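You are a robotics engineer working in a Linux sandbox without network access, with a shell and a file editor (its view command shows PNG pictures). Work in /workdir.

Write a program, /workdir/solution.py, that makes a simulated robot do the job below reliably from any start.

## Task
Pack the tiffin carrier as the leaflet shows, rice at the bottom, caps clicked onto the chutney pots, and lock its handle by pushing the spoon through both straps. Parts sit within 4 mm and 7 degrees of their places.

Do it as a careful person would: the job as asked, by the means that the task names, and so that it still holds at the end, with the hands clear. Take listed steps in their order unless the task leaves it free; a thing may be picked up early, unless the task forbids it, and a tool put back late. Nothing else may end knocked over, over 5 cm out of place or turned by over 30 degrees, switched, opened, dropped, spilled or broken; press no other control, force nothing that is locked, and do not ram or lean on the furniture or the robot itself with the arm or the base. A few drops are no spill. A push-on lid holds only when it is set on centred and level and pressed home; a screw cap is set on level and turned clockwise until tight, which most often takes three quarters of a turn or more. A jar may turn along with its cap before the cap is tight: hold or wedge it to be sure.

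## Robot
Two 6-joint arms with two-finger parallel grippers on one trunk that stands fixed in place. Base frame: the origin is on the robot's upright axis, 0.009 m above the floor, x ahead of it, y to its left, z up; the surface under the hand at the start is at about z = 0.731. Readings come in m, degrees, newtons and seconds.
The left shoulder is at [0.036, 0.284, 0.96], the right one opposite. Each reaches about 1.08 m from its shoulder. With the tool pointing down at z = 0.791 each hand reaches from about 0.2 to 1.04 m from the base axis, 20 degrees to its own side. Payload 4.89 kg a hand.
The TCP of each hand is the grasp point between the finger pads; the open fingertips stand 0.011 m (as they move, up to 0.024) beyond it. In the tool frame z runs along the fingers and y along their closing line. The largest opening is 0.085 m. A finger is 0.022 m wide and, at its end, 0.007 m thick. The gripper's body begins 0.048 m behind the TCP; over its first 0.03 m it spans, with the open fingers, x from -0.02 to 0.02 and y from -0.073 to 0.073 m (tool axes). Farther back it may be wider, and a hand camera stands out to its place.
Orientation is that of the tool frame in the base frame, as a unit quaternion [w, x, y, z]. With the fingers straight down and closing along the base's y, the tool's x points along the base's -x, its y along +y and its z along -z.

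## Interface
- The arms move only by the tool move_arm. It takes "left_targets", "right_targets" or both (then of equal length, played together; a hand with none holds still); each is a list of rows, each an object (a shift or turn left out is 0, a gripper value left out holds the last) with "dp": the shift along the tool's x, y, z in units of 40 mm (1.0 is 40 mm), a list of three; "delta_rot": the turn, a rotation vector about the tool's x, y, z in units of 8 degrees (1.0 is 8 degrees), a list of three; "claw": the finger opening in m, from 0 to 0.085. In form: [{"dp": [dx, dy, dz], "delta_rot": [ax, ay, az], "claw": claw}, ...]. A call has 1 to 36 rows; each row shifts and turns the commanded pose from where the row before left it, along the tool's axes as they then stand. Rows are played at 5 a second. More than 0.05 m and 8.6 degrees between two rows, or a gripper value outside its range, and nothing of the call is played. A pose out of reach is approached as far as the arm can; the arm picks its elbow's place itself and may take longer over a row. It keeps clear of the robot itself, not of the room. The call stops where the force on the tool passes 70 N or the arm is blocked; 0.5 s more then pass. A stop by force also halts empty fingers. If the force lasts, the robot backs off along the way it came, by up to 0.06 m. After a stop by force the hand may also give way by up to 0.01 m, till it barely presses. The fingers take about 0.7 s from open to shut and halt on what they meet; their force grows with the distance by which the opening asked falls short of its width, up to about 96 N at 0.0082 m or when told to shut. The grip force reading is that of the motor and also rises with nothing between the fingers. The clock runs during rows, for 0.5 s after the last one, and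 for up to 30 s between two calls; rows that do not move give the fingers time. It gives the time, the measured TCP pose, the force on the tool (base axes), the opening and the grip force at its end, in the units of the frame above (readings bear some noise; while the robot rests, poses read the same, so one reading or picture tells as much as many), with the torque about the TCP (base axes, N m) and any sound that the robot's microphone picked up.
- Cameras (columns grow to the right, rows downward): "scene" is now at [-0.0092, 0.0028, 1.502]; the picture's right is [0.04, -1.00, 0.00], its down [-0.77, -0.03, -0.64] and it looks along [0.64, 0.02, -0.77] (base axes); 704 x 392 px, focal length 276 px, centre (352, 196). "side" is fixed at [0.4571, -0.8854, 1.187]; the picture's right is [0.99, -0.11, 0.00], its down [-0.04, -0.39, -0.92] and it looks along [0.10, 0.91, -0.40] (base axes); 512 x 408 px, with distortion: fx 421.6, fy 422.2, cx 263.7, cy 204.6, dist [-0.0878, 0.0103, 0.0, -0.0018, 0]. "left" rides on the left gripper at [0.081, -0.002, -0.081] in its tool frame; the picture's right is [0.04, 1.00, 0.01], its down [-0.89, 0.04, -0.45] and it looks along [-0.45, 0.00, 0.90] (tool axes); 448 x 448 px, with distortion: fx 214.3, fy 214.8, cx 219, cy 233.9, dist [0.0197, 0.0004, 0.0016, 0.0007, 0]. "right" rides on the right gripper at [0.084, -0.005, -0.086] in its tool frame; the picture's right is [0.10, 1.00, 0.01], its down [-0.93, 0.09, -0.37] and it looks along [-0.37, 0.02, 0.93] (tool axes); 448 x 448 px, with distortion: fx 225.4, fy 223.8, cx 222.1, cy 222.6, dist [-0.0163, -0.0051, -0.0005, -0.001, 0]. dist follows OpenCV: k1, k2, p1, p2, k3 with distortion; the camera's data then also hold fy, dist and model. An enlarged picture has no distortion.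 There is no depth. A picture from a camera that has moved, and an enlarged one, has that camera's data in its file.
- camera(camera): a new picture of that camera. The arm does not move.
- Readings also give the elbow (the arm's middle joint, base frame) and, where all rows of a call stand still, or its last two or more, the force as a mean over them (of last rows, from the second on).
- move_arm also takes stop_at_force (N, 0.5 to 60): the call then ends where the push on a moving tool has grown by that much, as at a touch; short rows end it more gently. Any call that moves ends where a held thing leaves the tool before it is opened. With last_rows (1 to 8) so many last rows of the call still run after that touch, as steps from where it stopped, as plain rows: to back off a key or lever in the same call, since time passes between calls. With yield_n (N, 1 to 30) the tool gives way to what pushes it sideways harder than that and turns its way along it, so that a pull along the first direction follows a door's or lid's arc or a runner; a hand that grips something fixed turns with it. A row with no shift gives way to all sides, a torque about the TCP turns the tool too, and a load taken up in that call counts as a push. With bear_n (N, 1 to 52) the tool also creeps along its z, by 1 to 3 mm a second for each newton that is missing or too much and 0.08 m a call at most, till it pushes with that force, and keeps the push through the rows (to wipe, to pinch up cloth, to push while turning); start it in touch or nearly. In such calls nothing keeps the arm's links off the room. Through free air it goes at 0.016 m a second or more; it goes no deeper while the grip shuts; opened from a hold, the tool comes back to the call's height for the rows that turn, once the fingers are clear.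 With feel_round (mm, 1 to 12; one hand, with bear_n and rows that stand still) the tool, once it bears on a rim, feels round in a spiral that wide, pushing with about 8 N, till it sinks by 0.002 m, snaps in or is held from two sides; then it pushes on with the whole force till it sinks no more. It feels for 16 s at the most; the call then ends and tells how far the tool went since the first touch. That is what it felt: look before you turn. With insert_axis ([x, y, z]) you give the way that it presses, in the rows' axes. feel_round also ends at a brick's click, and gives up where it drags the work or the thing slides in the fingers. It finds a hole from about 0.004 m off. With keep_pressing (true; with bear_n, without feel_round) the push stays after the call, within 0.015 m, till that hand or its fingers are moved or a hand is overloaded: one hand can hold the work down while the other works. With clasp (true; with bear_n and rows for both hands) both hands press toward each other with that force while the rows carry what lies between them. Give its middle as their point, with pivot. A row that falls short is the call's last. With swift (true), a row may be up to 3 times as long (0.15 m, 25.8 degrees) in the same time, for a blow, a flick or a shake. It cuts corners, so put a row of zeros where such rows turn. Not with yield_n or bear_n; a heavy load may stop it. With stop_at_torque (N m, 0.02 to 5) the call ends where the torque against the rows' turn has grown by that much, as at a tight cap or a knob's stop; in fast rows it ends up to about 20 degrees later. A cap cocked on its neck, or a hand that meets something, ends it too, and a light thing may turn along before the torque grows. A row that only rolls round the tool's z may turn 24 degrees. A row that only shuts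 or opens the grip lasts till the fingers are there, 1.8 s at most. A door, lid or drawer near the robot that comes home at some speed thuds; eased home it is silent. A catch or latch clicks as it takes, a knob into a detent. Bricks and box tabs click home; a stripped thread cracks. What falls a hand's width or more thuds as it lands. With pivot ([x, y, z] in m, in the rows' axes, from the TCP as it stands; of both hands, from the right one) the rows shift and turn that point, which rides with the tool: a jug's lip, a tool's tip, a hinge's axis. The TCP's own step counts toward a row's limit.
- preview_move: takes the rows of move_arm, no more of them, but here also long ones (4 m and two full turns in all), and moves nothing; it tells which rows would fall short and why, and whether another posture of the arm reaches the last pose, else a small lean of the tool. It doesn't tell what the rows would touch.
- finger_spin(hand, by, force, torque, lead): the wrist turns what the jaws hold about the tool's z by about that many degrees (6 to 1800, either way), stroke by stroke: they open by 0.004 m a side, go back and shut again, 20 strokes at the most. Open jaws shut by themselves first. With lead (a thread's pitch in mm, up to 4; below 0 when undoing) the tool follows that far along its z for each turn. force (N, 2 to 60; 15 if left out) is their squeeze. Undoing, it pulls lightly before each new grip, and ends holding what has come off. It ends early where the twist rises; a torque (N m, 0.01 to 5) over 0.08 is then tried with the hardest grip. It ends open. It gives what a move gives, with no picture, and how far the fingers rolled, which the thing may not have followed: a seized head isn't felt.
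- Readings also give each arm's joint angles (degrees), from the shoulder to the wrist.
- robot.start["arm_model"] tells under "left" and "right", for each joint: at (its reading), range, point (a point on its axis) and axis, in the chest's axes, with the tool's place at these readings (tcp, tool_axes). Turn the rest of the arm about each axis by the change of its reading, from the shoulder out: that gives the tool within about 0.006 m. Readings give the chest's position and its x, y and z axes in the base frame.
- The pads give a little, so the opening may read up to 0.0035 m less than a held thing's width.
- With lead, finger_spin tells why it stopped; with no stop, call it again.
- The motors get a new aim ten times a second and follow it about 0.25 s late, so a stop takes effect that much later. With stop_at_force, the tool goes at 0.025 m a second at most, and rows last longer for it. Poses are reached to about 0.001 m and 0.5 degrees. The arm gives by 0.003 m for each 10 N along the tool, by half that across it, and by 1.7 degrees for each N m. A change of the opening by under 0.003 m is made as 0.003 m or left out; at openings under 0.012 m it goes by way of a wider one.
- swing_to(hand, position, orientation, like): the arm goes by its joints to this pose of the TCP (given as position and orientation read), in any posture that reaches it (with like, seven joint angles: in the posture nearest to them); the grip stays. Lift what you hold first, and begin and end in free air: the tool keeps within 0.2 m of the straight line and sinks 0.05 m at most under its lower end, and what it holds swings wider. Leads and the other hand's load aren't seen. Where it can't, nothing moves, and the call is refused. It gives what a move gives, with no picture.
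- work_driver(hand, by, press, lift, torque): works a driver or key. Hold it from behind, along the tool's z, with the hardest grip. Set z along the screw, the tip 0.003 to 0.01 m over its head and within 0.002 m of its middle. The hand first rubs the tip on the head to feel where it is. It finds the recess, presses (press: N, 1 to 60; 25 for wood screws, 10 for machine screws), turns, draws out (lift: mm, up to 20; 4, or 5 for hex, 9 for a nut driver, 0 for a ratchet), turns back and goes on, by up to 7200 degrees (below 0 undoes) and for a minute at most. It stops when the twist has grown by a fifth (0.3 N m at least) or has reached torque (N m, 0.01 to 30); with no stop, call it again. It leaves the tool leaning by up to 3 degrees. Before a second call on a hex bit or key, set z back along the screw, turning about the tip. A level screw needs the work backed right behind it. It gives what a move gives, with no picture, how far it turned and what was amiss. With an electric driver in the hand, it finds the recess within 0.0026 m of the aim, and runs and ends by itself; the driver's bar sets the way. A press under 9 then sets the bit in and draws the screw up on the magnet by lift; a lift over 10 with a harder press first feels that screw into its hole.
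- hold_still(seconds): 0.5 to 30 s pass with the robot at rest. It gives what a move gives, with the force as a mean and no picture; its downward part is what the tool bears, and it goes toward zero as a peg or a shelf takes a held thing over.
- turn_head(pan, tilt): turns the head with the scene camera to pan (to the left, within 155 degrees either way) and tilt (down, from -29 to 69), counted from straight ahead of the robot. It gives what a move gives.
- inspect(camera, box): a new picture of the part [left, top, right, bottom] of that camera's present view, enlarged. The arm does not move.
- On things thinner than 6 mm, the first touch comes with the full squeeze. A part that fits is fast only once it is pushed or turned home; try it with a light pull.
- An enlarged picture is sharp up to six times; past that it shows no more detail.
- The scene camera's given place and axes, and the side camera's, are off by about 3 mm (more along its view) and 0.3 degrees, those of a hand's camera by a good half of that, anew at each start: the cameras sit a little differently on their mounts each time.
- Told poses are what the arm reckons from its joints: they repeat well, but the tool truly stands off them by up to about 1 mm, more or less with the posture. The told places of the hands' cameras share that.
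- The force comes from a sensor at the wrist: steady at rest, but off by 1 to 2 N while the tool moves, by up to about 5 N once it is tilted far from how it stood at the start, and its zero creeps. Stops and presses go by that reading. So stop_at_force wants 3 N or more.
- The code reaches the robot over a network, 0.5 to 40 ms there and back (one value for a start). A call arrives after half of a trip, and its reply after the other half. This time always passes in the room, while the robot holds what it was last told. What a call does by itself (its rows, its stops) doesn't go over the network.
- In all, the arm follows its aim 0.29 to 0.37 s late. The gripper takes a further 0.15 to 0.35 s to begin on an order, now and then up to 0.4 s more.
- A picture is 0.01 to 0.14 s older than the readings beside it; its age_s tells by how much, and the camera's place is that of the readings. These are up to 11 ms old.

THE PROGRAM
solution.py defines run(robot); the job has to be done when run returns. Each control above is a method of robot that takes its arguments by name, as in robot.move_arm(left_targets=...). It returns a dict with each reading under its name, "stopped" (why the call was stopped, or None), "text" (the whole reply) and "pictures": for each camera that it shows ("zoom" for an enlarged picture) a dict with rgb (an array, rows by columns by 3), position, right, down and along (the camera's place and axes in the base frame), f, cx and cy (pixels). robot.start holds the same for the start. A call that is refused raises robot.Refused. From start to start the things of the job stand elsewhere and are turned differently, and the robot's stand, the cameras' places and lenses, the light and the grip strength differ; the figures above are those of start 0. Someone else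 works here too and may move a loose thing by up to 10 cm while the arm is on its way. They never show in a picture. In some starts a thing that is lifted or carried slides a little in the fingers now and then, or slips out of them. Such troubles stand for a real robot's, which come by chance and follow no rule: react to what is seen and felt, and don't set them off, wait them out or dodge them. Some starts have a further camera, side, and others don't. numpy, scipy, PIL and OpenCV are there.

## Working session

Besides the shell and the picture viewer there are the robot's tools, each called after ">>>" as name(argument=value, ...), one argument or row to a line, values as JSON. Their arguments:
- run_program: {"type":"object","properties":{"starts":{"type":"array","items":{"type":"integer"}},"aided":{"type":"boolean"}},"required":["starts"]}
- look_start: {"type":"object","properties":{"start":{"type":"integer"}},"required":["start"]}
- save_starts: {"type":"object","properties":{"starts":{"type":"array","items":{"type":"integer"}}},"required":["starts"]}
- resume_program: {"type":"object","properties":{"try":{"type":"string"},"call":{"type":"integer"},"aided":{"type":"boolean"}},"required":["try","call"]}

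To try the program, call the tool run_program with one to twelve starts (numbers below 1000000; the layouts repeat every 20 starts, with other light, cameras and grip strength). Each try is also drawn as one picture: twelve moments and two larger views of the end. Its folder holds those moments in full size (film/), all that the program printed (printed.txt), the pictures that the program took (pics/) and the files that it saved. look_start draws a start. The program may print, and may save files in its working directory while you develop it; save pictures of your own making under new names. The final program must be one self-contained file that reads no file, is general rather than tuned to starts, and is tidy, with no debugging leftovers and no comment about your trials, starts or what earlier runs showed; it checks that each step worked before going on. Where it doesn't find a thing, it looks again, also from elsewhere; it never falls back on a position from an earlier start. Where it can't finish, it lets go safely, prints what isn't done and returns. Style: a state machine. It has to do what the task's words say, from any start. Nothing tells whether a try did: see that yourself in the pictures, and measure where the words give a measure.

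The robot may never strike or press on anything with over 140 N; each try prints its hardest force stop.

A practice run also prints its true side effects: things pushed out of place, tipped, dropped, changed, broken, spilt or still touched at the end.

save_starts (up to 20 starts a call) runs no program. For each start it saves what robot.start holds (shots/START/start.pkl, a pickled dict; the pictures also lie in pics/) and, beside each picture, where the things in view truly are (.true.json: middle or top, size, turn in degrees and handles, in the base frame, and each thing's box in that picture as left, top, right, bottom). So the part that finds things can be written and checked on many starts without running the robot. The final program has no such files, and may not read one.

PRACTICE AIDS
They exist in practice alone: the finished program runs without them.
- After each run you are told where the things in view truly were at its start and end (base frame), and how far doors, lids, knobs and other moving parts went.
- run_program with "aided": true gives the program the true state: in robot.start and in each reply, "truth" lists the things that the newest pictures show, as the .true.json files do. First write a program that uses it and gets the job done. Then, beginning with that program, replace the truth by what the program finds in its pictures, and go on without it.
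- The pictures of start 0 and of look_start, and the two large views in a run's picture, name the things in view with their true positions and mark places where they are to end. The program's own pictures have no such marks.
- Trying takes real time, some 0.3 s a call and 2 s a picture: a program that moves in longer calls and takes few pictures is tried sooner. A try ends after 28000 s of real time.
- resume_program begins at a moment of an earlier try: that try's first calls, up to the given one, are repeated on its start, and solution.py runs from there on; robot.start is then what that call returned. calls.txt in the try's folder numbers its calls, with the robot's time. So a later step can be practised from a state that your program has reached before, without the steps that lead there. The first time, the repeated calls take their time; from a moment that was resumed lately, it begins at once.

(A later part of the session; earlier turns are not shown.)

```bash
cd /workdir && cat src/h_plan.py src/g_arm.py
```

```text
# ---------------------------------------------------------------------------------------------------- planning

@dataclass
class Hold:
    """How the parts of a kind are gripped and set down."""
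    points: list            # the places between the pads, the best first; the fingers close along their y
    width: float
    squeeze: float          # how much less than the width the fingers are told
    bite: float             # how far the fingertips pass the point
    below: float            # how far below the point a corner of a fingertip may reach
    pitches: tuple          # the leans of the hand that will do, the best first
    near: float = 3.0       # how far short of the seat it may come to rest and count as in
    drop: float = 0.0       # how far above the seat soft food is let go
    play: float = 10.0      # how far the fingers open to let go
    leans: tuple = (0,)     # the leans with which the part may be let go
    rises: tuple = (0, 3)   # how much higher it may be gripped where the fingertips lack room
    dip: float = 0.0        # how far the fingertips feel on for the ground under a flat part

    @property
    def soft(self):
        return self.drop > 0

    @property
    def beyond(self):
        """How far past the seat the hand feels for it."""
        return 0 if self.soft else 8

    def depth(self, pitch, scale):
        """The bite that a lean leaves."""
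        lean = np.radians(abs(pitch))
        return min(self.bite * scale, (self.below * scale - 11 * np.sin(lean)) / np.cos(lean))

    def grip(self, point, pitch, scale):
        return point @ down(0, pitch) @ shift(z=self.depth(pitch, scale) - finger_reach(self.width * scale))

    def grips(self, scale):
        """Each (cost, tool pose in the part's frame)."""
        for rise, (rank, point), pitch in product(self.rises, enumerate(self.points), self.pitches):
            shallow = rise + self.bite * scale - self.depth(pitch, scale)
            cost = 0.15 * shallow + 0.04 * (rank // 2) + 0.004 * abs(pitch - self.pitches[0])
            yield cost, self.grip(point.scaled(scale).raised(rise), pitch, scale)

    def best_grip(self, scale):
        return next(self.grips(scale))[1]

    def opposite_grips(self, grip, scale):
        """Where a second hand, leaning out of the way, can take a tin's rim; in the first hand's frame."""
        point = turn(z=180) @ grip @ down()
        point = point.raised(TIN_HEIGHT * scale - point.p[2])
        return [grip.inverse() @ self.grip(point @ turn(z=yaw), pitch, scale)
                for yaw, pitch in product((0, 180), (31, -31, 36, -36))]


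RIM_POINTS = [turn(z=yaw) @ shift(0, y, TIN_HEIGHT) for yaw in (0, 25, -25) for y in (61.3, -61.3)]
STEM_POINTS = [shift(x, 0, 4) @ turn(z=yaw) for x in (15, 0, -15, -30) for yaw in (0, 180)]
STEM_HOLD = Hold(STEM_POINTS, 8.5, 4, 0, 0, (0,), dip=8)
CAP_HOLD = Hold([shift(z=8.5)], 48.8, 2.5, 6, 6, (0, 8, -8, 16, -16), near=2.7, play=3.5)
HOLDS = {
    RICE_TIN: Hold(RIM_POINTS, 3.5, 10, 13.2, 13.2, (0,), near=8),
    QUARTERED_TIN: Hold(RIM_POINTS, 3.5, 10, 17, 17, (0,), near=2.8),
    GREEN_TIN: Hold(RIM_POINTS, 3.5, 10, 17, 17, (0,), near=2.8),
    IDLI: Hold([shift(z=11.5)], 45.9, 1.5, 10, 10, (0, 12, -12, 22, -22),
               near=5, drop=1.5, play=1.6, leans=(0, 12, -12)),
    POT: Hold([shift(z=21)], 43, 2.2, 8, 9.5, (0, 8, -8, 16, -16), near=4.5, play=3.5),
    CAP: CAP_HOLD,
    LADDU: Hold([shift(z=15.5)], 31.5, 0.25, 9, 13, (0, 10, -10, 20, -20, 30, -30),
                near=5, drop=1.5, play=2.85, leans=(0, 10, -10)),
    LID: Hold([shift(z=16)], 47.3, 6, 4.8, 4.8, (0, 8, -8), near=2),
    HANDLE: Hold([shift(10, 0, 48)], 16.8, 9, 9, 20, (45, 55, 35), near=8),
    SPOON: Hold([shift(77.5, 0, 7.3)], 28.6, 29, 9, 14, (52, 46, 40), near=4, rises=(0, 4)),
    UPTURNED_CAP: CAP_HOLD,
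    UPTURNED_HANDLE: Hold([shift(z=2)], 24.5, 6, 9, 9, (0,)),
    TOPPLED_HANDLE: Hold([shift(z=18) @ turn(z=yaw) for yaw in (0, 180)], 4.8, 9, 10, 10, (0,)),
    FLAT_SPOON: STEM_HOLD,
    UPTURNED_SPOON: STEM_HOLD,
}


@dataclass
class Step:
    """A line of the leaflet: a part, the earlier step whose part carries it, and its seat on that part."""
    name: str
    kind: Kind
    base: str
    seat: Pose


STEPS = [
    Step("rice tin", RICE_TIN, "frame", shift(z=FRAME_FLOOR)),
    Step("quartered tin", QUARTERED_TIN, "rice tin", shift(z=TIN_PITCH)),
    *(Step(f"idli {n}", IDLI, "quartered tin", turn(z=135 + 90 * n) @ shift(36.5, 0, TIN_FLOOR)) for n in (1, 2, 3, 4)),
    Step("green tin", GREEN_TIN, "quartered tin", shift(z=TIN_PITCH)),
    *(Step(f"pot {n}", POT, "green tin", shift(0, y, TIN_FLOOR)) for n, y in ((1, -31.5), (2, 31.5))),
    *(Step(f"cap {n}", CAP, f"pot {n}", shift(z=22.2)) for n in (1, 2)),
    *(Step(f"laddu {n}", LADDU, "green tin", shift(x, 0, TIN_FLOOR)) for n, x in ((1, 38.7), (2, -38.7))),
    Step("lid", LID, "green tin", shift(z=TIN_HEIGHT - 3.4)),
    Step("handle", HANDLE, "frame", shift(z=HANDLE_SEAT)),
    Step("spoon", SPOON, "handle", shift(-17, 0, 4.3) @ turn(z=180)),
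]


LIFT, OPEN_TO_TAKE, SPOON_STROKE = 45 * UP, 10.0, 166.0
SURROUNDS = {IDLI: DIVIDER_TOP, LADDU: LINER_TOP}   # what the fingertips have to stay above in the tins


@dataclass
class Visit:
    """A way for the hand to a goal: freely from the top down to the hover, by feel from there on."""
    cost: float
    goal: Pose
    way: np.ndarray         # from the goal to the hover
    rest: Pose = None       # where the part then is
    top: Pose = None
    helpers: dict = None    # the arm that goes along

    @property
    def hover(self):
        return self.goal.moved(self.way)


def cheapest(choices):
    return min((choice for choice in choices if choice and choice.cost < np.inf), key=attrgetter("cost"), default=None)


def aloft(arm, bench, tool, load=None):
    """The pose raised until hand and load are at the safe height, with room for the load to sag.

    Where the reach is short, that room is given up and the hand leans towards the shoulder.
    """
    load = np.zeros((1, 3)) if load is None else load
    low = min(lowest_point(tool, 10), (tool @ load)[:, 2].min())
    axis = unit(np.cross(UP, arm.shoulder - tool.p))
    for lean, sag in [(0, 8), (0, 4)] + [(lean, lean) for lean in range(0, 16, 3)]:
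        dip = np.linalg.norm(load, axis=1).max() * np.sin(np.radians(sag))
        pose = Pose(tool.p, turn(*lean * axis).axes @ tool.axes).raised(max(bench.safe_height + dip - low, 0))
        if arm.reaches(pose):
            break
    return pose


def risk(arm, obstacles, path, opening):
    """A cost that grows as a hand comes near things, and is infinite where it would touch one."""
    gaps = np.min([clearances(obstacles, tool, opening) for pose in path for tool in arm.hands(pose).values()], axis=0)
    return np.inf if gaps.min(initial=20) < 1 else np.exp(-gaps / 4).sum()


def safest(arm, bench, part, visits, opening, load=None):
    """The visit that costs least once its risk and the wrist's turn are counted in, if any can be made."""
    twist = arm.posture(arm.goal)[1]
    visits = [replace(visit, cost=visit.cost + 0.0004 * abs(arm.posture(visit.goal)[1] - twist), helpers=arm.helpers)
              for visit in visits if arm.reaches(visit.goal) and arm.reaches(visit.hover)]
    obstacles = visits and bench.obstacles(visits[0].goal.p, 350 if arm.helpers else 220, part)
    bounds = [visit.cost + risk(arm, obstacles, [visit.goal], opening) for visit in visits]
    best = None
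    for index in np.argsort(bounds):
        if bounds[index] >= (best.cost - 0.01 if best else np.inf):
            break
        visit = visits[index]
        top = aloft(arm, bench, visit.hover, load)
        if arm.reaches(top):
            path = arm.steps(top, visit.hover, 150) + arm.steps(visit.hover, visit.goal, 90)
            best = cheapest([best, replace(visit, cost=visit.cost + risk(arm, obstacles, path, opening), top=top)])
    return best


def ways_in(bench, kind, seat, goal):
    """The ways from a goal to its hover that suit a kind of part."""
    if not bench.in_carrier(seat.p):
        return [LIFT]
    if kind is SPOON:
        return [seat.axes[:, 0] * SPOON_STROKE * bench.scale]
    if not kind.small:
        return [bench.frame.pose @ (UP * (STRAP_TOP * bench.scale + 8)) - seat.p]
    height = (30 if kind is CAP else 50) * bench.scale
    return [UP * height] + [unit(UP - goal.axes[:, 2]) * height] * (kind is IDLI)


def plan_release(arm, bench, part, seat, grip, kind=None):
    """The safest way to set a part on a seat, given the tool's pose in the part's frame."""
    kind, hold, scale = kind or part.kind, HOLDS[kind or part.kind], bench.scale
    pivot, visits, inside = Pose(3 * UP, grip.axes), [], bench.in_carrier(seat.p)
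    floor = scale * (SURROUNDS.get(kind, -np.inf) - TIN_FLOOR) if inside else bench.board.p[2] - seat.p[2]
    for lean in hold.leans:
        leant = pivot @ turn(y=lean) @ pivot.inverse()
        height = max(0.15 * abs(lean) + hold.drop, floor + 2.2 - lowest_point(leant @ grip, hold.width * scale))
        cost = 0.006 * abs(lean) + 0.02 * max(height, 0)
        for yaw in range(0, 360, kind.period if (inside or kind is SPOON) and kind.period else 15):
            rest = seat.raised(height) @ turn(z=yaw) @ leant
            visits += [Visit(cost, rest @ grip, way, rest) for way in ways_in(bench, kind, seat, rest @ grip)]
    return safest(arm, bench, part, visits, hold.width * scale + hold.play, grip.inverse() @ (scale * kind.solid))


def plan_put_down(arm, bench, part, held):
    """The way to a free spot. If none is clear, the hand stays turned as it is and has to go by feel."""
    spots = bench.free_spots(part)
    for spot in spots:
        if visit := plan_release(arm, bench, part, spot, held.inverse()):
            return visit
    goal = arm.drawn_in(arm.goal.moved(spots[0].p - (arm.goal @ held).p))
    return Visit(0, goal, LIFT, goal @ held, arm.drawn_in(goal.raised(arm.goal.p[2] - goal.p[2])))


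MEETING_TURNS = [turn(*lean) @ down(yaw) for angle in (25, 45, 70, 90) for lean in circle(angle, 0, 36)
                 for yaw in range(0, 360, 30)]


def plan_hand_over(arm, bench, part, grip):
    """Where in mid-air the other hand can best take a fallen part from this one, by the grip that its seat needs."""
    kind, scale, other = part.kind.proper, bench.scale, arm.other
    upright, proper_grip = grip.inverse() @ part.kind.lie.scaled(scale), HOLDS[kind].best_grip(scale)
    giver, opening = gripper_points(HOLDS[part.kind].width * scale + 5), HOLDS[kind].width * scale + OPEN_TO_TAKE
    offsets = [upright @ turn(z=yaw) @ proper_grip for yaw in range(0, 360, kind.period or 15)]
    risks = {offset: risk(other, [giver], [offset, offset @ shift(z=-30)], opening) for offset in offsets}
    place, visits = (arm.parking.p + other.parking.p) / 2 + (110, 0, 0), []
    for offset, meeting in product(sorted(risks, key=risks.get)[:2], MEETING_TURNS):
        tool = meeting.moved(place)
        hands = (arm, tool), (other, tool @ offset)
        if all(hand.side * (pose @ hand.wrist - place)[1] > 60 for hand, pose in hands):
            lowest = min(place[2] - kind.radius * scale, *(hand.lowest(pose) - 30 for hand, pose in hands))
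            cost = risks[offset] + 0.03 * sum(hand.strain(pose) for hand, pose in hands)
            visits.append(Visit(cost, tool.raised(bench.safe_height - lowest), LIFT, helpers={other: offset}))
    return cheapest(visits)


def way_to_meeting(arm, tool):
    """The poses on the way to a steep lean: the hand first turns, then leans, then comes forward."""
    back = tool @ shift(z=-90)
    return [down(arm.yaw(tool)).moved(back.p), back]


def alike(tool, other):
    return np.linalg.norm(tool.p - other.p) < 5 and abs(tool.axes[:, 1] @ other.axes[:, 1]) > 0.94


def plan_take(arm, bench, part, seat, helper=None):
    """The safest way to take a part so that it can then be set on a seat. Grasps that failed before cost more."""
    kind, hold, scale = part.kind, HOLDS[part.kind], bench.scale
    if kind.lie and not plan_release(arm.other, bench, part, seat, HOLDS[kind.proper].best_grip(scale), kind.proper):
        return None
    best, floor, width = None, min(bench.table, bench.solid(part)[:, 2].min()), hold.width * scale
    for cost, grip in hold.grips(scale):
        goals = [part.pose @ turn(z=yaw) @ grip for yaw in range(0, 360, kind.period or 15)]
        visits = [Visit(cost + 0.2 * sum(alike(goal, tried) for tried in part.grasps), goal, LIFT)
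                  for goal in goals if lowest_point(goal, width) > floor + 1]
        teams = [arm.helped_by({helper: offset}) for offset in hold.opposite_grips(grip, scale)] if helper else [arm]
        for team in teams if not best or cost < best.cost else ():
            take = safest(team, bench, part, visits, width + OPEN_TO_TAKE, grip.inverse() @ (scale * kind.solid))
            if not take or take is not cheapest([best, take]):
                continue
            release = (plan_hand_over(arm, bench, part, grip) if kind.lie
                       else plan_release(team, bench, part, seat, grip))
            if release and team.turns_as_one(take.goal, release.goal):
                best = cheapest([best, replace(take, cost=take.cost + release.cost)])
    return best


def plan_press(arm, bench, cap):
    """The safest way to bring the shut fingertips, or their lower edge if the hand leans, onto a cap's middle."""
    top = cap.pose.levelled().raised(11 * bench.scale)
    tips = {pitch: shift(11 * np.sign(pitch), 0, -finger_reach(0)) for pitch in (0, 10, -10)}
    visits = [Visit(0.02 * abs(pitch), top @ down(yaw, pitch) @ tips[pitch], 20 * UP)
              for yaw, pitch in product(range(0, 360, 15), tips)]
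    return safest(arm, bench, cap, visits, 0)


SWINGS = sorted(range(-165, 181, 15), key=abs)


def vantages(arm, bench, point, directions, distance=300, yaw=None):
    """Poses from which an arm's camera sees a point, leaning the directions towards the arm as far as need be."""
    inward = unit((arm.parking.p - point) * (1, 1, 0))
    leaflets = [bench.solid(part) for part in bench.parts if part.kind is LEAFLET]
    yaw = arm.yaw(arm.goal) if yaw is None else yaw

    def free(pose):
        return (arm.reaches(pose) and lowest_point(pose, 10) > bench.safe_height
                and clearances(leaflets, pose, WIDE_OPEN).min(initial=20) >= 20)

    for lean in np.arange(0, 1.5, 0.15):
        poses, last = [], yaw
        for direction in np.array(directions):
            pose = next(filter(free, (arm.viewpoint(point, direction + lean * inward, distance + further, last + change)
                                      for further in (0, 40, 90) for change in SWINGS)), None)
            if not pose:
                break
            poses, last = poses + [pose], arm.yaw(pose)
        else:
            return poses
    raise Trouble(f"the {arm.name} camera can't get a view of that place")


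# -------------------------------------------------------------------------------------------------------- arms

class Arm:
    """One arm with its gripper and camera. While the other arm helps it to carry, both move as one."""

    ROW_SHIFT, ROW_TURN, ROWS_A_SECOND, ROWS_A_CALL = 40.0, 8.0, 5, 36
    GIVE = 1.7                              # degrees for each newton metre on the tool
    ROOM_LEFT, ROOM_RIGHT = 535.0, 720.0    # how far the bench runs on beside the carrier
    BERTH = 170.0                           # how far camera and wrist stay from the other, parked hand
    ABREAST = 80.0                          # how far the left wrist stays left of the right one when both carry

    def __init__(self, robot, name):
        self.robot, self.name = robot, name
        self.side = 1 if name == "left" else -1
        self.reading = robot.start
        self.goal = self.pose
        self.row_axes = self.pose.axes
        self.camera = Camera(robot, name, self.pose)

        model = robot.start["arm_model"][name]
        joints, axes = 1000 * np.array(model["point"]), np.array(model["axis"])
        self.shoulder = joints[0] + 1000 * np.array(robot.start["chest position"])
        self.span = sum(np.linalg.norm(np.cross(joints[b] - joints[a], axes[1])) for a, b in ((1, 3), (3, 4)))
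        self.wrist_aside = (joints[5] - joints[0]) @ axes[1]
        self.wrist_link = abs((joints[6] - joints[5]) @ axes[5])
        self.wrist = -UP * abs((1000 * np.array(model["tcp"]) - joints[5]) @ axes[6])
        self.parking = down().moved(self.shoulder + (440, self.wrist_aside, 220))
        self.neighbour = self.parking.p * (1, -1, 1)
        self.board = turn(z=90)
        self.other = None
        self.helpers = {}       # the arm that helps, with its tool's pose in this tool's frame
        self.margin = 0.0       # how much it keeps in hand of its reach and of its room
        self.clicked = False

    # ---- readings

    @property
    def pose(self):
        w, x, y, z = self.reading[self.name + "_orientation"]
        axes = Rotation.from_quat([x, y, z, w]).as_matrix()
        return Pose(1000 * np.array(self.reading[self.name + "_position"]), axes)

    @property
    def opening(self):
        return min(1000 * self.reading[self.name + "_gripper_width"], WIDE_OPEN)

    @property
    def squeeze(self):
        return self.reading[self.name + "_grip_force"]

    @property
    def force(self):
        return np.linalg.norm(self.reading[self.name + "_force"])

    @property
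    def touched(self):
        return "force" in str(self.reading["stopped"])

    @property
    def mishap(self):
        if "left the tool" in str(self.reading["stopped"]):
            return Trouble("it slipped")
        return Trouble(f"the {self.name} arm did not get where it was sent")

    # ---- reach

    @property
    def team(self):
        return {self: Pose(), **self.helpers}

    def hands(self, tool):
        """Each arm that goes along to a tool pose, with the pose of its own tool."""
        return {arm: tool @ offset for arm, offset in self.team.items()}

    def helped_by(self, helpers):
        """A stand-in for this arm to plan with, which leaves a margin for the load to shift."""
        arm = copy(self)
        arm.helpers, arm.margin = helpers, 12.0
        return arm

    def posture(self, tool):
        """The arm's heading at a tool pose, the tool's turn against that, and where the forearm ends."""
        wrist = tool @ self.wrist - self.shoulder
        heading = np.arctan2(wrist[1], wrist[0]) - np.arcsin(np.clip(self.wrist_aside / np.hypot(*wrist[:2]), -1, 1))
        across = np.array([-np.sin(heading), np.cos(heading), 0])
        joint = wrist - self.wrist_link * unit(np.cross(tool.axes[:, 2], across)) - self.wrist_aside * across
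        return np.degrees(heading), wrap((tool @ turn(y=180)).yaw - np.degrees(heading)), joint

    def yaw(self, tool):
        """The tool's turn about the upright, counted the way round that the wrist turns."""
        return sum(self.posture(tool)[:2])

    def leeway(self, tool):
        """How far a pose lies within the joints' ranges and keeps the arm off the walls."""
        _, twist, joint = self.posture(tool)
        aside = (self.board.inverse() @ (self.shoulder + joint))[0]
        return min(2 * (155 - abs(twist)), np.hypot(*joint[:2]) - 130, self.span - 12 - np.linalg.norm(joint),
                   self.ROOM_LEFT - aside, self.ROOM_RIGHT + aside)

    def reaches(self, tool):
        """Whether a pose is in range and keeps the arms off each other."""
        hands = self.hands(tool).items()
        if self.helpers:
            room = (sum(arm.side * (pose @ arm.wrist)[1] for arm, pose in hands) - self.ABREAST) / 2
        else:
            gaps = tool @ [self.camera.mount.p, self.wrist] - self.neighbour
            room = np.hypot(apart(gaps, 0), np.minimum(gaps[:, 2], 0)).min() - self.BERTH
        return room > self.margin and all(arm.leeway(pose) > self.margin for arm, pose in hands)

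    def strain(self, tool):
        """A cost that grows as the hand leans, above all sideways, where the wrist's axes fall into line."""
        across = turn(z=self.posture(tool)[0]).axes[:, 1]
        sideways = abs(tool.axes[:, 2] @ across)
        wound_up = tool.axes[:, 0] @ unit(np.cross(tool.axes[:, 2], across))
        if tool.axes[2, 2] > 0.2 or sideways > 0.82 or wound_up > 0.75 or self.leeway(tool) < 20:
            return np.inf
        return (1 + tool.axes[2, 2]) ** 2 + sideways ** 4 + 0.1 * wound_up

    def lowest(self, tool):
        """The height of the underside of hand and wrist."""
        forearm = self.shoulder + self.posture(tool)[2]
        return min(lowest_point(tool, 10), (tool @ self.wrist)[2] - 70, forearm[2] - 70)

    def turns_as_one(self, start, end):
        """Whether the wrists of both hands can turn the same way round from one pose to another."""
        return np.ptp([arm.yaw(end @ offset) - arm.yaw(start @ offset) for arm, offset in self.team.items()]) < 180

    def drawn_in(self, pose):
        """The pose, moved level towards the parking place until it is within reach."""
        inward = unit(sum(arm.parking.p - pose.p for arm in self.team) * (1, 1, 0))
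        return next(filter(self.reaches, (pose.moved(way * inward) for way in range(0, 200, 10))), pose)

    # ---- moves

    def steps(self, start, end, speed):
        """Poses along a straight line, one a row, turning the way round that the wrist allows."""
        yaws = self.yaw(start), self.yaw(end)
        leans = [(down(yaw).inverse() @ pose).rotation for pose, yaw in zip((start, end), yaws)]
        swing = abs(yaws[1] - yaws[0]) + np.linalg.norm(leans[1] - leans[0])
        count = int(max(np.linalg.norm(end.p - start.p) * self.ROWS_A_SECOND / speed,
                        swing * len(self.team) / self.ROW_TURN)) + 1
        line = np.linspace(np.r_[start.p, leans[0], yaws[0]], np.r_[end.p, leans[1], yaws[1]], count + 1)
        return [(down(at[6]) @ turn(*at[3:6])).moved(at[:3]) for at in line[1:]]

    def row_to(self, pose, opening):
        """The row that takes the goal to a pose. The robot rounds each row, so the next makes up for that."""
        step = np.round((pose.p - self.goal.p) @ self.row_axes, 1)
        twist = np.round((self.goal.inverse() @ pose).rotation, 2)
        self.goal = self.goal.moved(self.row_axes @ step) @ turn(*twist)
        self.row_axes = self.row_axes @ turn(*twist).axes
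        row = {"dp": (step / self.ROW_SHIFT).tolist(), "delta_rot": (twist / self.ROW_TURN).tolist()}
        return row if opening is None else {**row, "claw": float(np.clip(opening, 0, WIDE_OPEN)) / 1000}

    def play(self, *rows, **options):
        """Plays a list of rows, or one for each hand, and tells whether they ran to their end."""
        targets = {arm.name + "_targets": own for arm, own in zip(self.team, cycle(rows))}
        reading = self.robot.move_arm(**targets, **options)
        for arm in self.team:
            arm.reading = reading
        self.clicked |= "snap" in reading["text"].partition("heard:")[2]
        return not reading["stopped"] and "out of reach" not in reading["text"]

    def catch_up(self, turned=False):
        """Lets the next rows count from where the hands truly are."""
        for arm in self.team:
            if turned:
                arm.row_axes = (turn(*-self.GIVE * np.array(arm.reading[arm.name + "_torque"])) @ arm.pose).axes
            arm.goal = Pose(arm.pose.p, arm.row_axes if turned else arm.goal.axes)

    def try_move(self, *poses, speed=200.0, opening=None, rest=1, **options):
        """Moves through the poses and tells whether the hand got there."""
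        path = [self.goal]
        for pose in poses:
            path += self.steps(path[-1], pose, speed)
        path += path[-1:] * rest
        for first in range(1, len(path), self.ROWS_A_CALL):
            rows = [[arm.row_to(pose @ offset, opening) for pose in path[first:first + self.ROWS_A_CALL]]
                    for arm, offset in self.team.items()]
            if not self.play(*rows, **options):
                turning = np.abs([row["delta_rot"] for row in rows[0]]).sum() * self.ROW_TURN > 0.2
                self.catch_up(turning or len(rows) > 1 or not self.touched)
                return False
        return True

    def move(self, *poses, **options):
        """Moves through the poses into free air, and makes sure by the reading that the hand is there."""
        most = self.force + 7
        for way in (poses, poses[-1:], poses[-1:]):
            if self.force > most or not self.try_move(*way, **options):
                break
            if all(np.linalg.norm(arm.pose.p - arm.goal.p) < 4 for arm in self.team):
                return
            self.catch_up()
        raise self.mishap

    def travel(self, pose, speed=200.0, **options):
        """Moves through free air on a way that stays within reach."""
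        self.move(*map(self.drawn_in, self.steps(self.goal, pose, speed)[:-1]), pose, speed=speed, **options)

    def settle(self, pose):
        """Goes to a pose close by, unless something is in the way, making up for what the arm stands off its goal."""
        for arm in self.team:
            arm.goal = arm.pose
        if self.squeeze > 5:    # hands that hold the same thing must stay as they are to each other
            self.helpers = {helper: self.pose.inverse() @ helper.pose for helper in self.helpers}
        if not (self.try_move(pose, speed=24, rest=2, stop_at_force=4) or self.touched):
            raise self.mishap

    def feel(self, pose, force, speed=20.0, near=0.0):
        """Moves until the hand meets something that doesn't give; returns how far short of the pose it is."""
        short = np.inf
        while not self.try_move(pose, speed=speed, stop_at_force=force):
            before, short = short, np.linalg.norm(pose.p - self.pose.p)
            if not self.touched:
                raise self.mishap
            if short < near or short > before - 0.7:
                return short
        return 0.0

    def standing_off(self, tool, helping):
        """A helping hand's pose, moved away from this hand's."""
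        return helping.moved(70 * unit((helping @ self.wrist - tool @ self.wrist) * (1, 1, 0)))

    def join(self, helper, offset, tool, opening):
        """Brings both hands from their parking places to a pose, first the one on whose side of the bench it is."""
        self.travel(self.parking)
        stations = {self: tool, helper: helper.drawn_in(self.standing_off(tool, tool @ offset))}
        for arm in sorted(stations, key=lambda arm: apart(arm.parking.p, tool.p)):
            arm.travel(stations[arm], opening=opening)
        helper.move(tool @ offset, speed=80)
        self.helpers = {helper: offset}

    def part_ways(self):
        helpers, self.helpers = self.helpers, {}
        for helper in helpers:
            helper.move(helper.drawn_in(self.standing_off(self.goal, helper.goal)), speed=80)
            helper.travel(helper.parking)

    # ---- fingers and camera

    def claw(self, opening):
        self.play([{"claw": float(np.clip(opening, 0, WIDE_OPEN)) / 1000}, {}, {}])

    def pinches(self):
        """Whether the fingers press on something. A light touch takes several readings to tell."""
        forces = [] if self.reading["stopped"] else [self.squeeze]
        while len(forces) < 3 and sum(forces) < 1.05:
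            self.play([{}])
            forces.append(self.squeeze)
        return sum(forces) > 1.05 and any(arm.opening > 1.5 for arm in self.team)

    def spans(self, width):
        return all(abs(arm.opening - width) < min(4.5, 0.7 * width) for arm in self.team)

    def view(self, point, radius):
        return self.camera.view(point, radius, self.pose, self.opening)

    def viewpoint(self, point, direction, distance, yaw):
        """The pose whose camera sees a point, clear of the fingers, from a direction."""
        direction = unit(np.array(direction, float))
        lean = turn(*np.degrees(np.arccos(direction[2])) * unit(np.cross(UP, direction)))
        return (lean @ down(yaw, 8)).moved(point + distance * direction) @ Pose(-self.camera.mount.p)
```

```bash
cd /workdir && cat src/d_parts.py src/b_gripper.py src/f_bench.py
```

```text
# ------------------------------------------------------------------------------------------------------- parts

TIN_RADIUS, TIN_HEIGHT, TIN_WALL, TIN_FLOOR, TIN_PITCH = 63.6, 47.0, 1.25, 4.5, 43.0
FRAME_FLOOR, STRAP_AT, STRAP_TOP, SLOT_SILL, HANDLE_SEAT = 3.3, 67.6, 172.6, 155.3, 150.0
BOARD_HEIGHT, DIVIDER_TOP, LINER_TOP, POT_HEIGHT, LID_HEIGHT, BOWL_AT = 11.3, 14.0, 12.5, 27.0, 18.0, 78.0


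@dataclass
class Outline:
    """Edge points with their tangents.

    Seen from the eye, the part's own colour lies left of an outer edge (sense 1), right of an inner edge (-1), and
    on either side of an edge of sense 0.
    """
    points: np.ndarray
    tangents: np.ndarray
    sense: np.ndarray

    def __add__(self, other):
        return Outline(np.r_[self.points, other.points], np.r_[self.tangents, other.tangents],
                       np.r_[self.sense, other.sense])

    def __getitem__(self, which):
        return Outline(self.points[which], self.tangents[which], self.sense[which])

    def placed(self, pose, scale=1.0):
        return Outline(pose @ (scale * self.points), self.tangents @ pose.axes.T, self.sense)

    def both_ends(self):
        return self + self.placed(turn(z=180))

    def inner(self):
        return Outline(self.points, self.tangents, -self.sense)

    def either_side(self):
        return Outline(self.points, self.tangents, 0 * self.sense)


def trace(corners, spacing=2.0, closed=False):
    corners = np.array(corners, float)
    if closed:
        corners = np.r_[corners, corners[:1]]
    sides = np.diff(corners, axis=0)
    marks = np.r_[0, np.cumsum(np.linalg.norm(sides, axis=1))]
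    count = int(marks[-1] / spacing) + 1
    along = (np.arange(count) + 0.5) * marks[-1] / count
    side = np.searchsorted(marks, along) - 1
    tangents = unit(sides[side])
    return Outline(corners[side] + tangents * (along - marks[side])[:, None], tangents, np.ones(count))


def flat(corners, z, spacing=2.0, closed=False):
    return trace([(x, y, z) for x, y in corners], spacing, closed)


def ring(radius, z, spacing=2.0):
    return trace(circle(radius, z, 180), spacing, closed=True)


def silhouette(points, eye, spacing=1.5):
    """The outline of the convex solid that the points span."""
    toward = unit(eye - points.mean(axis=0))
    right = unit(np.cross((0, 1, 0), toward))
    seen = (points - eye) @ np.c_[right, np.cross(toward, right)] / ((eye - points) @ toward)[:, None]
    return trace(points[cv2.convexHull(np.float32(1000 * seen), returnPoints=False)[:, 0]], spacing, closed=True)


def sighted(points, eye, z):
    """Where the lines of sight to some points pass a height."""
    rays = eye - points
    return points[:, :2] + rays[:, :2] * (z - points[:, 2:]) / rays[:, 2:]


def revolved(profile):
    return np.vstack([circle(radius, z, 60) for radius, z in profile])


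def rim(radius, wall, z, spacing):
    return ring(radius, z, spacing) + ring(radius - wall, z, spacing).inner()


TIN_RIM = rim(TIN_RADIUS, TIN_WALL, TIN_HEIGHT, 3.5)
LUG_TOP = flat([(65.5, -1.45), (74.3, -1.45), (74.3, 1.45), (65.5, 1.45)], 0, 1.2)
LUG_BODY = lattice((62, 74.3), (-1.45, 1.45), (-9.8, 0))
LUG_PLACES = [turn(z=yaw) @ shift(0, y, TIN_HEIGHT - 9.8) for yaw, y in product((0, 180), (-10.8, 10.8))]


def tin_outline(eye):
    outline = TIN_RIM
    for place in LUG_PLACES:
        sides = silhouette(LUG_BODY, place.inverse() @ eye).either_side()
        lug = (LUG_TOP + sides[(sides.points[:, 2] < -0.5) & (sides.points[:, 0] > 65)]).placed(place)
        outline += lug[apart(sighted(lug.points, eye, TIN_HEIGHT), 0) > TIN_RADIUS + 1]
    return outline


def strap_outline(eye, lowest, spacing):
    faces = STRAP_AT + np.array([-1.4, 1.4])
    corners = np.r_[lattice(faces, (-8.25, 8.25), (lowest, STRAP_TOP - 7.8)), lattice(faces, (-3.5, 3.5), STRAP_TOP)]
    strap = silhouette(corners, eye, spacing).either_side()
    return strap[strap.points[:, 2] > lowest + 1]


def straps_outline(eye, lowest=SLOT_SILL - 6, spacing=0.8):
    half_turn = turn(z=180)
    return strap_outline(eye, lowest, spacing) + strap_outline(half_turn @ eye, lowest, spacing).placed(half_turn)


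def frame_outline(eye):
    floor = ring(61.6, FRAME_FLOOR, 3)
    chock = flat([(64, -9.5), (72, -9.5), (72, 9.5), (64, 9.5)], 5.7)
    chocks = (chock.placed(turn(z=45)) + chock.placed(turn(z=-45))).both_ends()
    return floor[np.abs(floor.points[:, 1]) > 10] + chocks + straps_outline(eye, FRAME_FLOOR, 4)


def leaflet_outline(eye):
    return trace([(40, 209, 50), (0, 209, -8), (0, -209, -8), (40, -209, 50)], 4)


IDLI_BODY = revolved([(14, 0), (19.6, 2.8), (22.1, 6), (22.95, 11.7), (22.4, 13.8), (20.4, 16.1), (16.3, 18.7),
                      (9, 21)])
CAP_BODY = revolved([(24.4, 0), (24.4, 9.8), (23.4, 11)])
LADDU_BALL = revolved([(14.4, 11.8), (15.2, 15), (14.8, 18.5), (11.55, 26.5), (7.4, 30.5), (3, 31.8)])


def pot_outline(eye):
    return rim(21.6, 1.0, POT_HEIGHT, 1.5)


def lid_outline(eye):
    return ring(64, 5.5, 3) + ring(23, LID_HEIGHT).either_side()


def handle_outline(eye):
    """The plate and its slots, as far as the grip above them doesn't hide them."""
    end = flat([(20, -12.25), (73.6, -12.25), (73.6, 12.25), (20, 12.25)], 4.0)
    slot = flat([(65.35, -9), (69.85, -9), (69.85, 9), (65.35, 9)], 4.0, 1.2, closed=True).inner()
    plate = (end + slot).both_ends()
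    return plate[np.any(np.abs(sighted(plate.points, eye, 48)) > (33, 9.5), axis=1)]


GRIP_BAR = np.vstack([lattice((-x, x), (-y, y), (48.4 - z, 48.4 + z))
                      for x, y, z in ((31, 5, 4), (29, 7.8, 4), (29, 5, 6.8))])


def held_handle_outline(eye):
    return handle_outline(eye).either_side() + silhouette(GRIP_BAR, eye, 1.2).either_side()


def lower_edge(eye, ends, half_width, z):
    """The lower edge of a bar's side, if the eye is far enough to that side to make it out."""
    edge = flat([(x, np.copysign(half_width, eye[1])) for x in ends], z, 3).either_side()
    return edge if abs(eye[1]) > 0.6 * eye[2] else edge[:0]


def seated_handle_outline(eye):
    tips = straps_outline(eye + HANDLE_SEAT * UP, HANDLE_SEAT + 4).placed(shift(z=-HANDLE_SEAT))
    return handle_outline(eye).either_side() + tips + lower_edge(eye, (-73.6, 73.6), 12.25, 0)


def toppled_handle_outline(eye):
    """The plate's edge and the wires that are uppermost when the handle lies on its side."""
    outline = flat([(-74, -2.4), (74, -2.4), (74, 2.4), (-74, 2.4)], 24.5, 3, closed=True)
    for side in (1, -1):
        wire = np.array([(46.2 * side, 4, 21), (43.5 * side, 26.5, 21), (35.5 * side, 40.5, 20)])
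        outline += trace(wire + (1.6, 0, 0), 1.2) + trace(wire[::-1] - (1.6, 0, 0), 1.2)
    return outline


def bowl_outline(inset):
    return trace(circle(1, 5.1, 60) * (20.7 - inset, 14.4 - inset, 1) + (BOWL_AT, 0, 0), 1.2, closed=True)


def spoon_outline(eye):
    stem = flat([(55, 4.25), (-92, 4.25)], 5.3, 3) + flat([(-92, -4.25), (55, -4.25)], 5.3, 3)
    tip = trace([(-92, 4.25, 5.3), (-99, 2, 4.6), (-99, -2, 4.6), (-92, -4.25, 5.3)], 0.4)
    bowl = bowl_outline(0)
    return stem + tip + bowl[bowl.points[:, 0] > 58] + lower_edge(eye, (-90, 55), 4.25, 3)


def disc(radius, z):
    points = lattice(span(-radius, radius), span(-radius, radius), z)
    return np.r_[points[apart(points, 0) < radius], ring(radius, z, 4).points]


def tin_solid(filling):
    rings = [(TIN_RADIUS - TIN_WALL / 2, z) for z in span(5, TIN_HEIGHT, 10)]
    return np.vstack([disc(60, filling)] + [ring(radius, z, 4).points for radius, z in rings] +
                     [lattice((-74, -69, 69, 74), (-12, 12), (28, 37))])


FRAME_SOLID = np.r_[disc(72, 5.7), lattice((-69, -66.2, 66.2, 69), span(-8.25, 8.25), span(0, STRAP_TOP))]
LEAFLET_SOLID = turn(y=-56).moved((-10, 0, -10)) @ lattice(span(0, 320, 10), span(-218, 218, 10), 0)
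HANDLE_SOLID = np.vstack([lattice(span(-x, x), (-y, y), z)
                          for x, y, z in ((73.6, 12.3, 5), (46, 12, 18), (39, 10, 32), (31, 8, 44), (31, 8, 55))])
SPOON_SOLID = spoon_outline(UP).points
RESTS_SOLID = lattice((-79, -73, 31, 37), span(-15, 15), 2)
BOARD_SOLID = lattice(span(-375, 375), span(-95, 224), 0)

PALE, WARM, BLUE = np.array([0.25, 0.3, 0.45]), np.array([0.6, 0.1, -0.7]), np.array([-0.6, 0.0, 0.6])


@dataclass(eq=False)
class Kind:
    """What the parts of one sort have in common."""
    name: str
    outline: callable           # its edges as seen from a point
    solid: np.ndarray           # points on its surface, for keeping clear of it
    radius: float
    level: float                # the height of its outline
    period: int = 0             # the turn after which it looks the same, 0 if it is round
    yaws: range = range(1)      # the turns to try when spotting it
    tint: np.ndarray = field(default_factory=lambda: PALE)
    lie: Pose = None            # of a fallen part: its own frame in that of the outline

    def seen(self, pose, scale, eye):
        return self.outline(pose.inverse() @ eye / scale).placed(pose, scale)

    def fallen(self, lie, **changes):
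        return replace(self, solid=lie @ self.solid, lie=lie, **changes)

    @property
    def proper(self):
        """The kind as it is meant to stand."""
        return {kind.name: kind for kind in (CAP, LID, HANDLE, SPOON)}.get(self.name, self)

    @property
    def small(self):
        return self.radius < 30

    @property
    def plain(self):
        """The kind without the details that are too small to spot it by."""
        return ANY_TIN if self in TINS else self

    @property
    def light_or_dark(self):
        return replace(self, outline=lambda eye: self.outline(eye).either_side())

    @property
    def on_any_ground(self):
        """The kind as it is sought in front of steel or paper, where a pale part may be the darker one."""
        return self.light_or_dark if self.proper in (IDLI, LID, HANDLE, SPOON) else self


LEAFLET = Kind("leaflet", leaflet_outline, LEAFLET_SOLID, 209, 0, 360, range(-24, 25, 2))
FRAME = Kind("frame", frame_outline, FRAME_SOLID, 72, FRAME_FLOOR, 180, range(60, 121, 3))
STRAPS = Kind("straps", straps_outline, FRAME_SOLID, 72, SLOT_SILL, 180)
ANY_TIN = Kind("tin", lambda eye: TIN_RIM, TIN_RIM.points, 74, TIN_HEIGHT)
RICE_TIN = Kind("rice tin", tin_outline, tin_solid(32.6), 74, TIN_HEIGHT, 180)
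QUARTERED_TIN = Kind("quartered tin", tin_outline, tin_solid(DIVIDER_TOP), 74, TIN_HEIGHT, 180)
GREEN_TIN = Kind("green tin", tin_outline, tin_solid(LINER_TOP), 74, TIN_HEIGHT, 180)
LID = Kind("lid", lid_outline, np.r_[disc(64, 6.5), disc(40, 9.5), disc(23, LID_HEIGHT)], 64, 5.5)
HANDLE = Kind("handle", handle_outline, HANDLE_SOLID, 75, 4, 180, range(0, 180, 4))
SEATED_HANDLE = Kind("seated handle", seated_handle_outline, HANDLE_SOLID, 75, 4, 180, range(0, 180, 4))
HELD_HANDLE = replace(HANDLE, outline=held_handle_outline)
SPOON = Kind("spoon", spoon_outline, np.r_[SPOON_SOLID, RESTS_SOLID], 99, 5, 360, range(0, 360, 3))
CAP = Kind("cap", partial(silhouette, CAP_BODY), CAP_BODY, 24.5, 5.5, tint=BLUE)
POT = Kind("pot", pot_outline, revolved([(21.5, z) for z in (3, 11, 19, POT_HEIGHT)]), 21.5, POT_HEIGHT)
IDLI = Kind("idli", partial(silhouette, IDLI_BODY), IDLI_BODY, 23, 10.5)
LADDU = Kind("laddu", partial(silhouette, LADDU_BALL), LADDU_BALL, 16, 18, tint=WARM)
TINS = RICE_TIN, QUARTERED_TIN, GREEN_TIN
TIERS = *TINS, LID

UPTURNED_CAP = CAP.fallen(turn(x=180).raised(11))
UPTURNED_HANDLE = HANDLE.fallen(turn(x=180).raised(4))
TOPPLED_HANDLE = HANDLE.fallen(turn(x=-92).moved((0, -1.6, 12.4)), outline=toppled_handle_outline, level=22,
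                               period=360, yaws=range(0, 360, 3))
FLAT_SPOON = replace(SPOON, solid=SPOON_SOLID).fallen(Pose())
UPTURNED_SPOON = FLAT_SPOON.fallen(turn(x=180).raised(9))
CAP_HOLLOW = replace(CAP, outline=lambda eye: ring(22.5, 11).inner(), tint=PALE)
SPOON_HOLLOW = replace(SPOON, outline=lambda eye: bowl_outline(1.6).inner())


# ----------------------------------------------------------------------------------------------------- gripper

WIDE_OPEN = 85.0
PADS = shift(z=18)      # about where the pads touch what they hold


def finger_reach(opening):
    """How far the fingertips stand beyond the TCP: they swing on links."""
    return np.sqrt(57.5 ** 2 - (opening / 2 - 5.7) ** 2) - 33


@lru_cache(8)
def gripper_boxes(opening):
    """The hand as boxes in the tool frame, indexed by box, axis and (low, high)."""
    y, z = opening / 2, finger_reach(opening)
    finger = [(-11, 11, y, y + 7.5, z - 38, z),
              (-7.5, 7.5, y + 7.5, y + 12, z - 38, z - 6),
              (-7.5, 7.5, y + 7.5, y + 14, z - 38, z - 9),
              (-13, 13, y + 1, y + 16, z - 60, z - 38),
              (-7.5, 7.5, y + 14, y + 33, z - 60, z - 42),
              (-18, 18, min(y + 2, 10), y + 12, -88, z - 60),
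              (-6, 6, y + 12, y / 2 + 54, -58, z - 60),
              (-6, 6, 20, 71, -86, -55)]
    mirrored = [(x0, x1, -y1, -y0, z0, z1) for x0, x1, y0, y1, z0, z1 in finger]
    body = [(-13, 13, -43, 43, -110, -50), (-55, -30, -17, 17, -123, -81),
            (-38, 38, -22, 22, -240, -99), (-22, 22, -38, 38, -240, -99), (-31, 31, -31, 31, -240, -99)]
    camera = [(62, 104, -19, 19, -120, -79), (35, 75, -8, 8, -128, -101)]
    return np.array(finger + mirrored + body + camera, np.float32).reshape(-1, 3, 2)


def gripper_points(opening):
    return np.vstack([lattice(*(span(low, high, 12) for low, high in box)) for box in gripper_boxes(opening)])


def lowest_point(tool, opening):
    return tool.p[2] + (gripper_boxes(opening) * tool.axes[2][:, None]).min(axis=2).sum(axis=1).min()


def clearances(obstacles, tool, opening):
    """The hand's distance from each set of points, as far as 20, leaving out what lies well below it."""
    boxes, floor = gripper_boxes(opening), lowest_point(tool, opening) - 1.5
    distances = np.full(len(obstacles), 20.0)
    for index, points in enumerate(obstacles):
        local = tool.inverse() @ points[points[:, 2] > floor]
        local = local[np.all(np.abs(local - (25, 0, -105)) < (100, 95, 155), axis=1), None].astype(np.float32)
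        gaps = np.maximum(np.maximum(boxes[:, :, 0] - local, local - boxes[:, :, 1]), 0)
        distances[index] = np.sqrt(np.einsum("ijk,ijk->ij", gaps, gaps).min(initial=400))
    return distances


# ------------------------------------------------------------------------------------------- what is on the bench

@dataclass(eq=False)
class Part:
    kind: Kind
    pose: Pose
    loose: bool = True
    tries: int = 0
    slips: int = 0
    grasps: tuple = ()      # the tool poses in which it has been taken so far


class Bench:
    """Where the parts are, as last seen. The board's frame is that of the carrier: x to the left, y to the robot."""

    def __init__(self, frame_pose, scale):
        self.board, self.scale = frame_pose, scale
        self.frame = Part(FRAME, frame_pose, loose=False)
        self.parts = [self.frame]
        self.rests = None       # where the spoon lay, once it has been taken

    def anchor(self, frame_pose, scale):
        """Takes a better measurement of the frame, and carries the other parts along."""
        for part in self.parts:
            part.pose = Pose(frame_pose.p + (part.pose.p - self.board.p) * scale / self.scale, part.pose.axes)
        self.board = self.frame.pose = frame_pose
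        self.scale = scale

    def loose(self, kind=None):
        return [part for part in self.parts if part.loose and kind in (None, part.kind.proper)]

    def solid(self, part):
        return part.pose @ (part.kind.solid * (1 if part.kind is LEAFLET else self.scale))

    def obstacles(self, point, radius, but):
        """Points on each thing that stands near a place."""
        solids = [self.solid(part) for part in self.parts if part is not but]
        solids.append(self.board @ (self.scale * BOARD_SOLID))
        if self.rests:
            solids.append(self.rests @ (self.scale * RESTS_SOLID))
        return [points for solid in solids if len(points := solid[apart(solid, point) < radius])]

    @property
    def table(self):
        return self.board.p[2] - BOARD_HEIGHT * self.scale

    @property
    def safe_height(self):
        """Nothing but the leaflet reaches this high."""
        return max(self.solid(part)[:, 2].max() for part in self.parts if part.kind is not LEAFLET) + 16

    def aside(self, point):
        """How far a point lies to the left of the carrier."""
        return (self.board.inverse() @ point)[..., 0]

    def in_carrier(self, point):
        return apart(point, self.frame.pose.p) < TIN_RADIUS * self.scale

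    def contents(self, tin):
        return [part for part in self.parts if tin.kind in TINS and part.kind.small
                and apart(part.pose.p, tin.pose.p) < TIN_RADIUS and 0 < part.pose.p[2] - tin.pose.p[2] < TIN_PITCH]

    def vacant(self, point, part):
        """Whether a part can be at a point: not under the table, and not in the place of what looks like it."""
        likes = [other for other in self.parts if other is not part
                 and (other.kind.proper is part.kind.proper or (part.kind, other.kind) == (IDLI, LID))]
        return point[2] > self.table - 6 and all(apart(other.pose.p, point) > part.kind.radius for other in likes)

    def covered(self, view, point, parts):
        """Whether a view shows a point within the outline of one of the parts."""
        pixel = tuple(map(float, view.pixels(point)))
        outlines = (part.kind.plain.seen(part.pose, self.scale, view.pose.p) for part in parts)
        hulls = [self.solid(part) if part.kind is LEAFLET else outline.points[outline.sense > 0]
                 for part, outline in zip(parts, outlines)]
        return any(cv2.pointPolygonTest(cv2.convexHull(np.float32(view.pixels(hull))), pixel, False) > 0
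                   for hull in hulls)

    def notice(self, sights):
        """Takes in what is new in some (view, middle, extent), and forgets the places that parts have left."""
        larger = []
        for kind, (count, _, _) in SIGNS.items():
            fixed = [part for part in self.parts if not part.loose]
            count -= sum(part.kind is kind for part in fixed)
            if count == 0 or kind is LEAFLET or kind.lie:
                continue
            finds = [find for view, around, extent in sights
                     for find in recognise(kind, view, around, extent, self.scale)
                     if np.all(np.abs(self.board.inverse() @ find.pose.p) < (570, 340, 100))
                     and not self.covered(view, find.pose.p + UP * kind.level, fixed + larger)]
            seen = []
            for find in sorted(finds, key=lambda find: -find.quality):
                known = [part for part in self.loose(kind) if apart(part.pose.p, find.pose.p) < 24]
                if not known and len(seen) < count:
                    known = [Part(kind, find.pose)]
                    self.parts += known
                seen += [part for part in known if part not in seen]
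            gone = [part for part in self.loose(kind) if part not in seen and (len(seen) == count or any(
                np.all(np.abs(part.pose.p - around)[:2] < extent) for _, around, extent in sights))]
            for part in gone[:max(len(self.loose(kind)) - count, 0)]:
                self.parts.remove(part)
            larger += self.loose(kind)

    def notice_stray(self, kind, sight):
        """Takes in a missing part even where it lies within the outline of another."""
        for find in recognise(kind, *sight, self.scale, on_steel=kind in (HANDLE, SPOON)):
            part = Part(kind, find.pose)
            if not self.loose(kind.proper) and self.vacant(part.pose.p, part):
                self.parts.append(part)

    def free_spots(self, part):
        """Some places on the board with room round them, the best first. The spoon goes back on its rests."""
        spots = self.board @ (self.scale * lattice(span(-300, 300, 15), span(-20, 150, 15), 0))
        others = np.vstack([self.solid(other)[::3] for other in self.parts if other is not part])
        room = np.array([apart(others, spot).min() for spot in spots]) - part.kind.radius * self.scale
        merits = np.minimum(room, 50) + 0.1 * apart(spots, self.board.p) - 0.12 * np.abs(self.aside(spots))
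        chosen = []
        for index in np.argsort(-merits):
            if room[index] >= min(room.max(), 5) and all(apart(spots[index], spot) > 70 for spot in chosen):
                chosen.append(spots[index])
        rests = [self.rests] if part.kind.proper is SPOON and self.rests else []
        return rests + [Pose(spot, self.board.axes) for spot in chosen[:4]]
```

```bash
cd /workdir && cat tools/t.py | head -40; python tools/t.py 052_start167 | grep -n -i "cap" | head -40
```

```text
# python tools/t.py RUN [a b] : compact trace;  without range: troubles with context
import sys,glob,re
for r in sorted(glob.glob('/workdir/runs/'+sys.argv[1]+('*' if '_' not in sys.argv[1] else ''))):
    T=[re.sub(r' +',' ',l).replace("{'stop_at_force': 4}",'feel').replace('[ ','[').replace(' ]',']').replace(' yaw - ',' ').strip()[:230] for l in open(r+'/trace.txt')]
    print('==',r[14:])
    if len(sys.argv)>3:
        for l in T:
            if not l.split()[0].isdigit() or int(sys.argv[2])<=int(l.split()[0])<=int(sys.argv[3]): print(l)
    else:
        n=int(sys.argv[2]) if len(sys.argv)>2 else 2
        keep=set()
        for i,l in enumerate(T):
            if 'TROUBLE' in l or 'Traceback' in l or 'REFUSED' in l:
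                keep|=set(range(i-n,i+1)); keep.add(max(j for j in range(i) if re.match(r'\d+ [A-Z]{3}',T[j])))
        for i in sorted(keep): print(T[i])
2:450 PLACE cap 2
3:454 #108 measure_load cap q 0.95 [645.5 -26.2 902.4] d [-0.2 -0.1 -0.1] yaw 47.9 tilt 0.3 | err [-0.5 -0.1 0.4] tilt* 1
6:464 PLACE cap 2
7:468 #112 measure_load cap q 0.86 [644.1 -26.3 904.1] d [-0.4 0.2 -0.1] yaw 47.8 tilt 0.8 | err [0.1 -0.3 -0.9] tilt* 1
10:478 PLACE cap 2
11:482 #116 measure_load cap q 0.92 [643.2 -26.5 904.3] d [-0. 0.2 0.1] yaw 47.8 tilt 0.8 | err [0.1 0.5 -0.7] tilt* 1
14:487 SET_ASIDE cap 2
```

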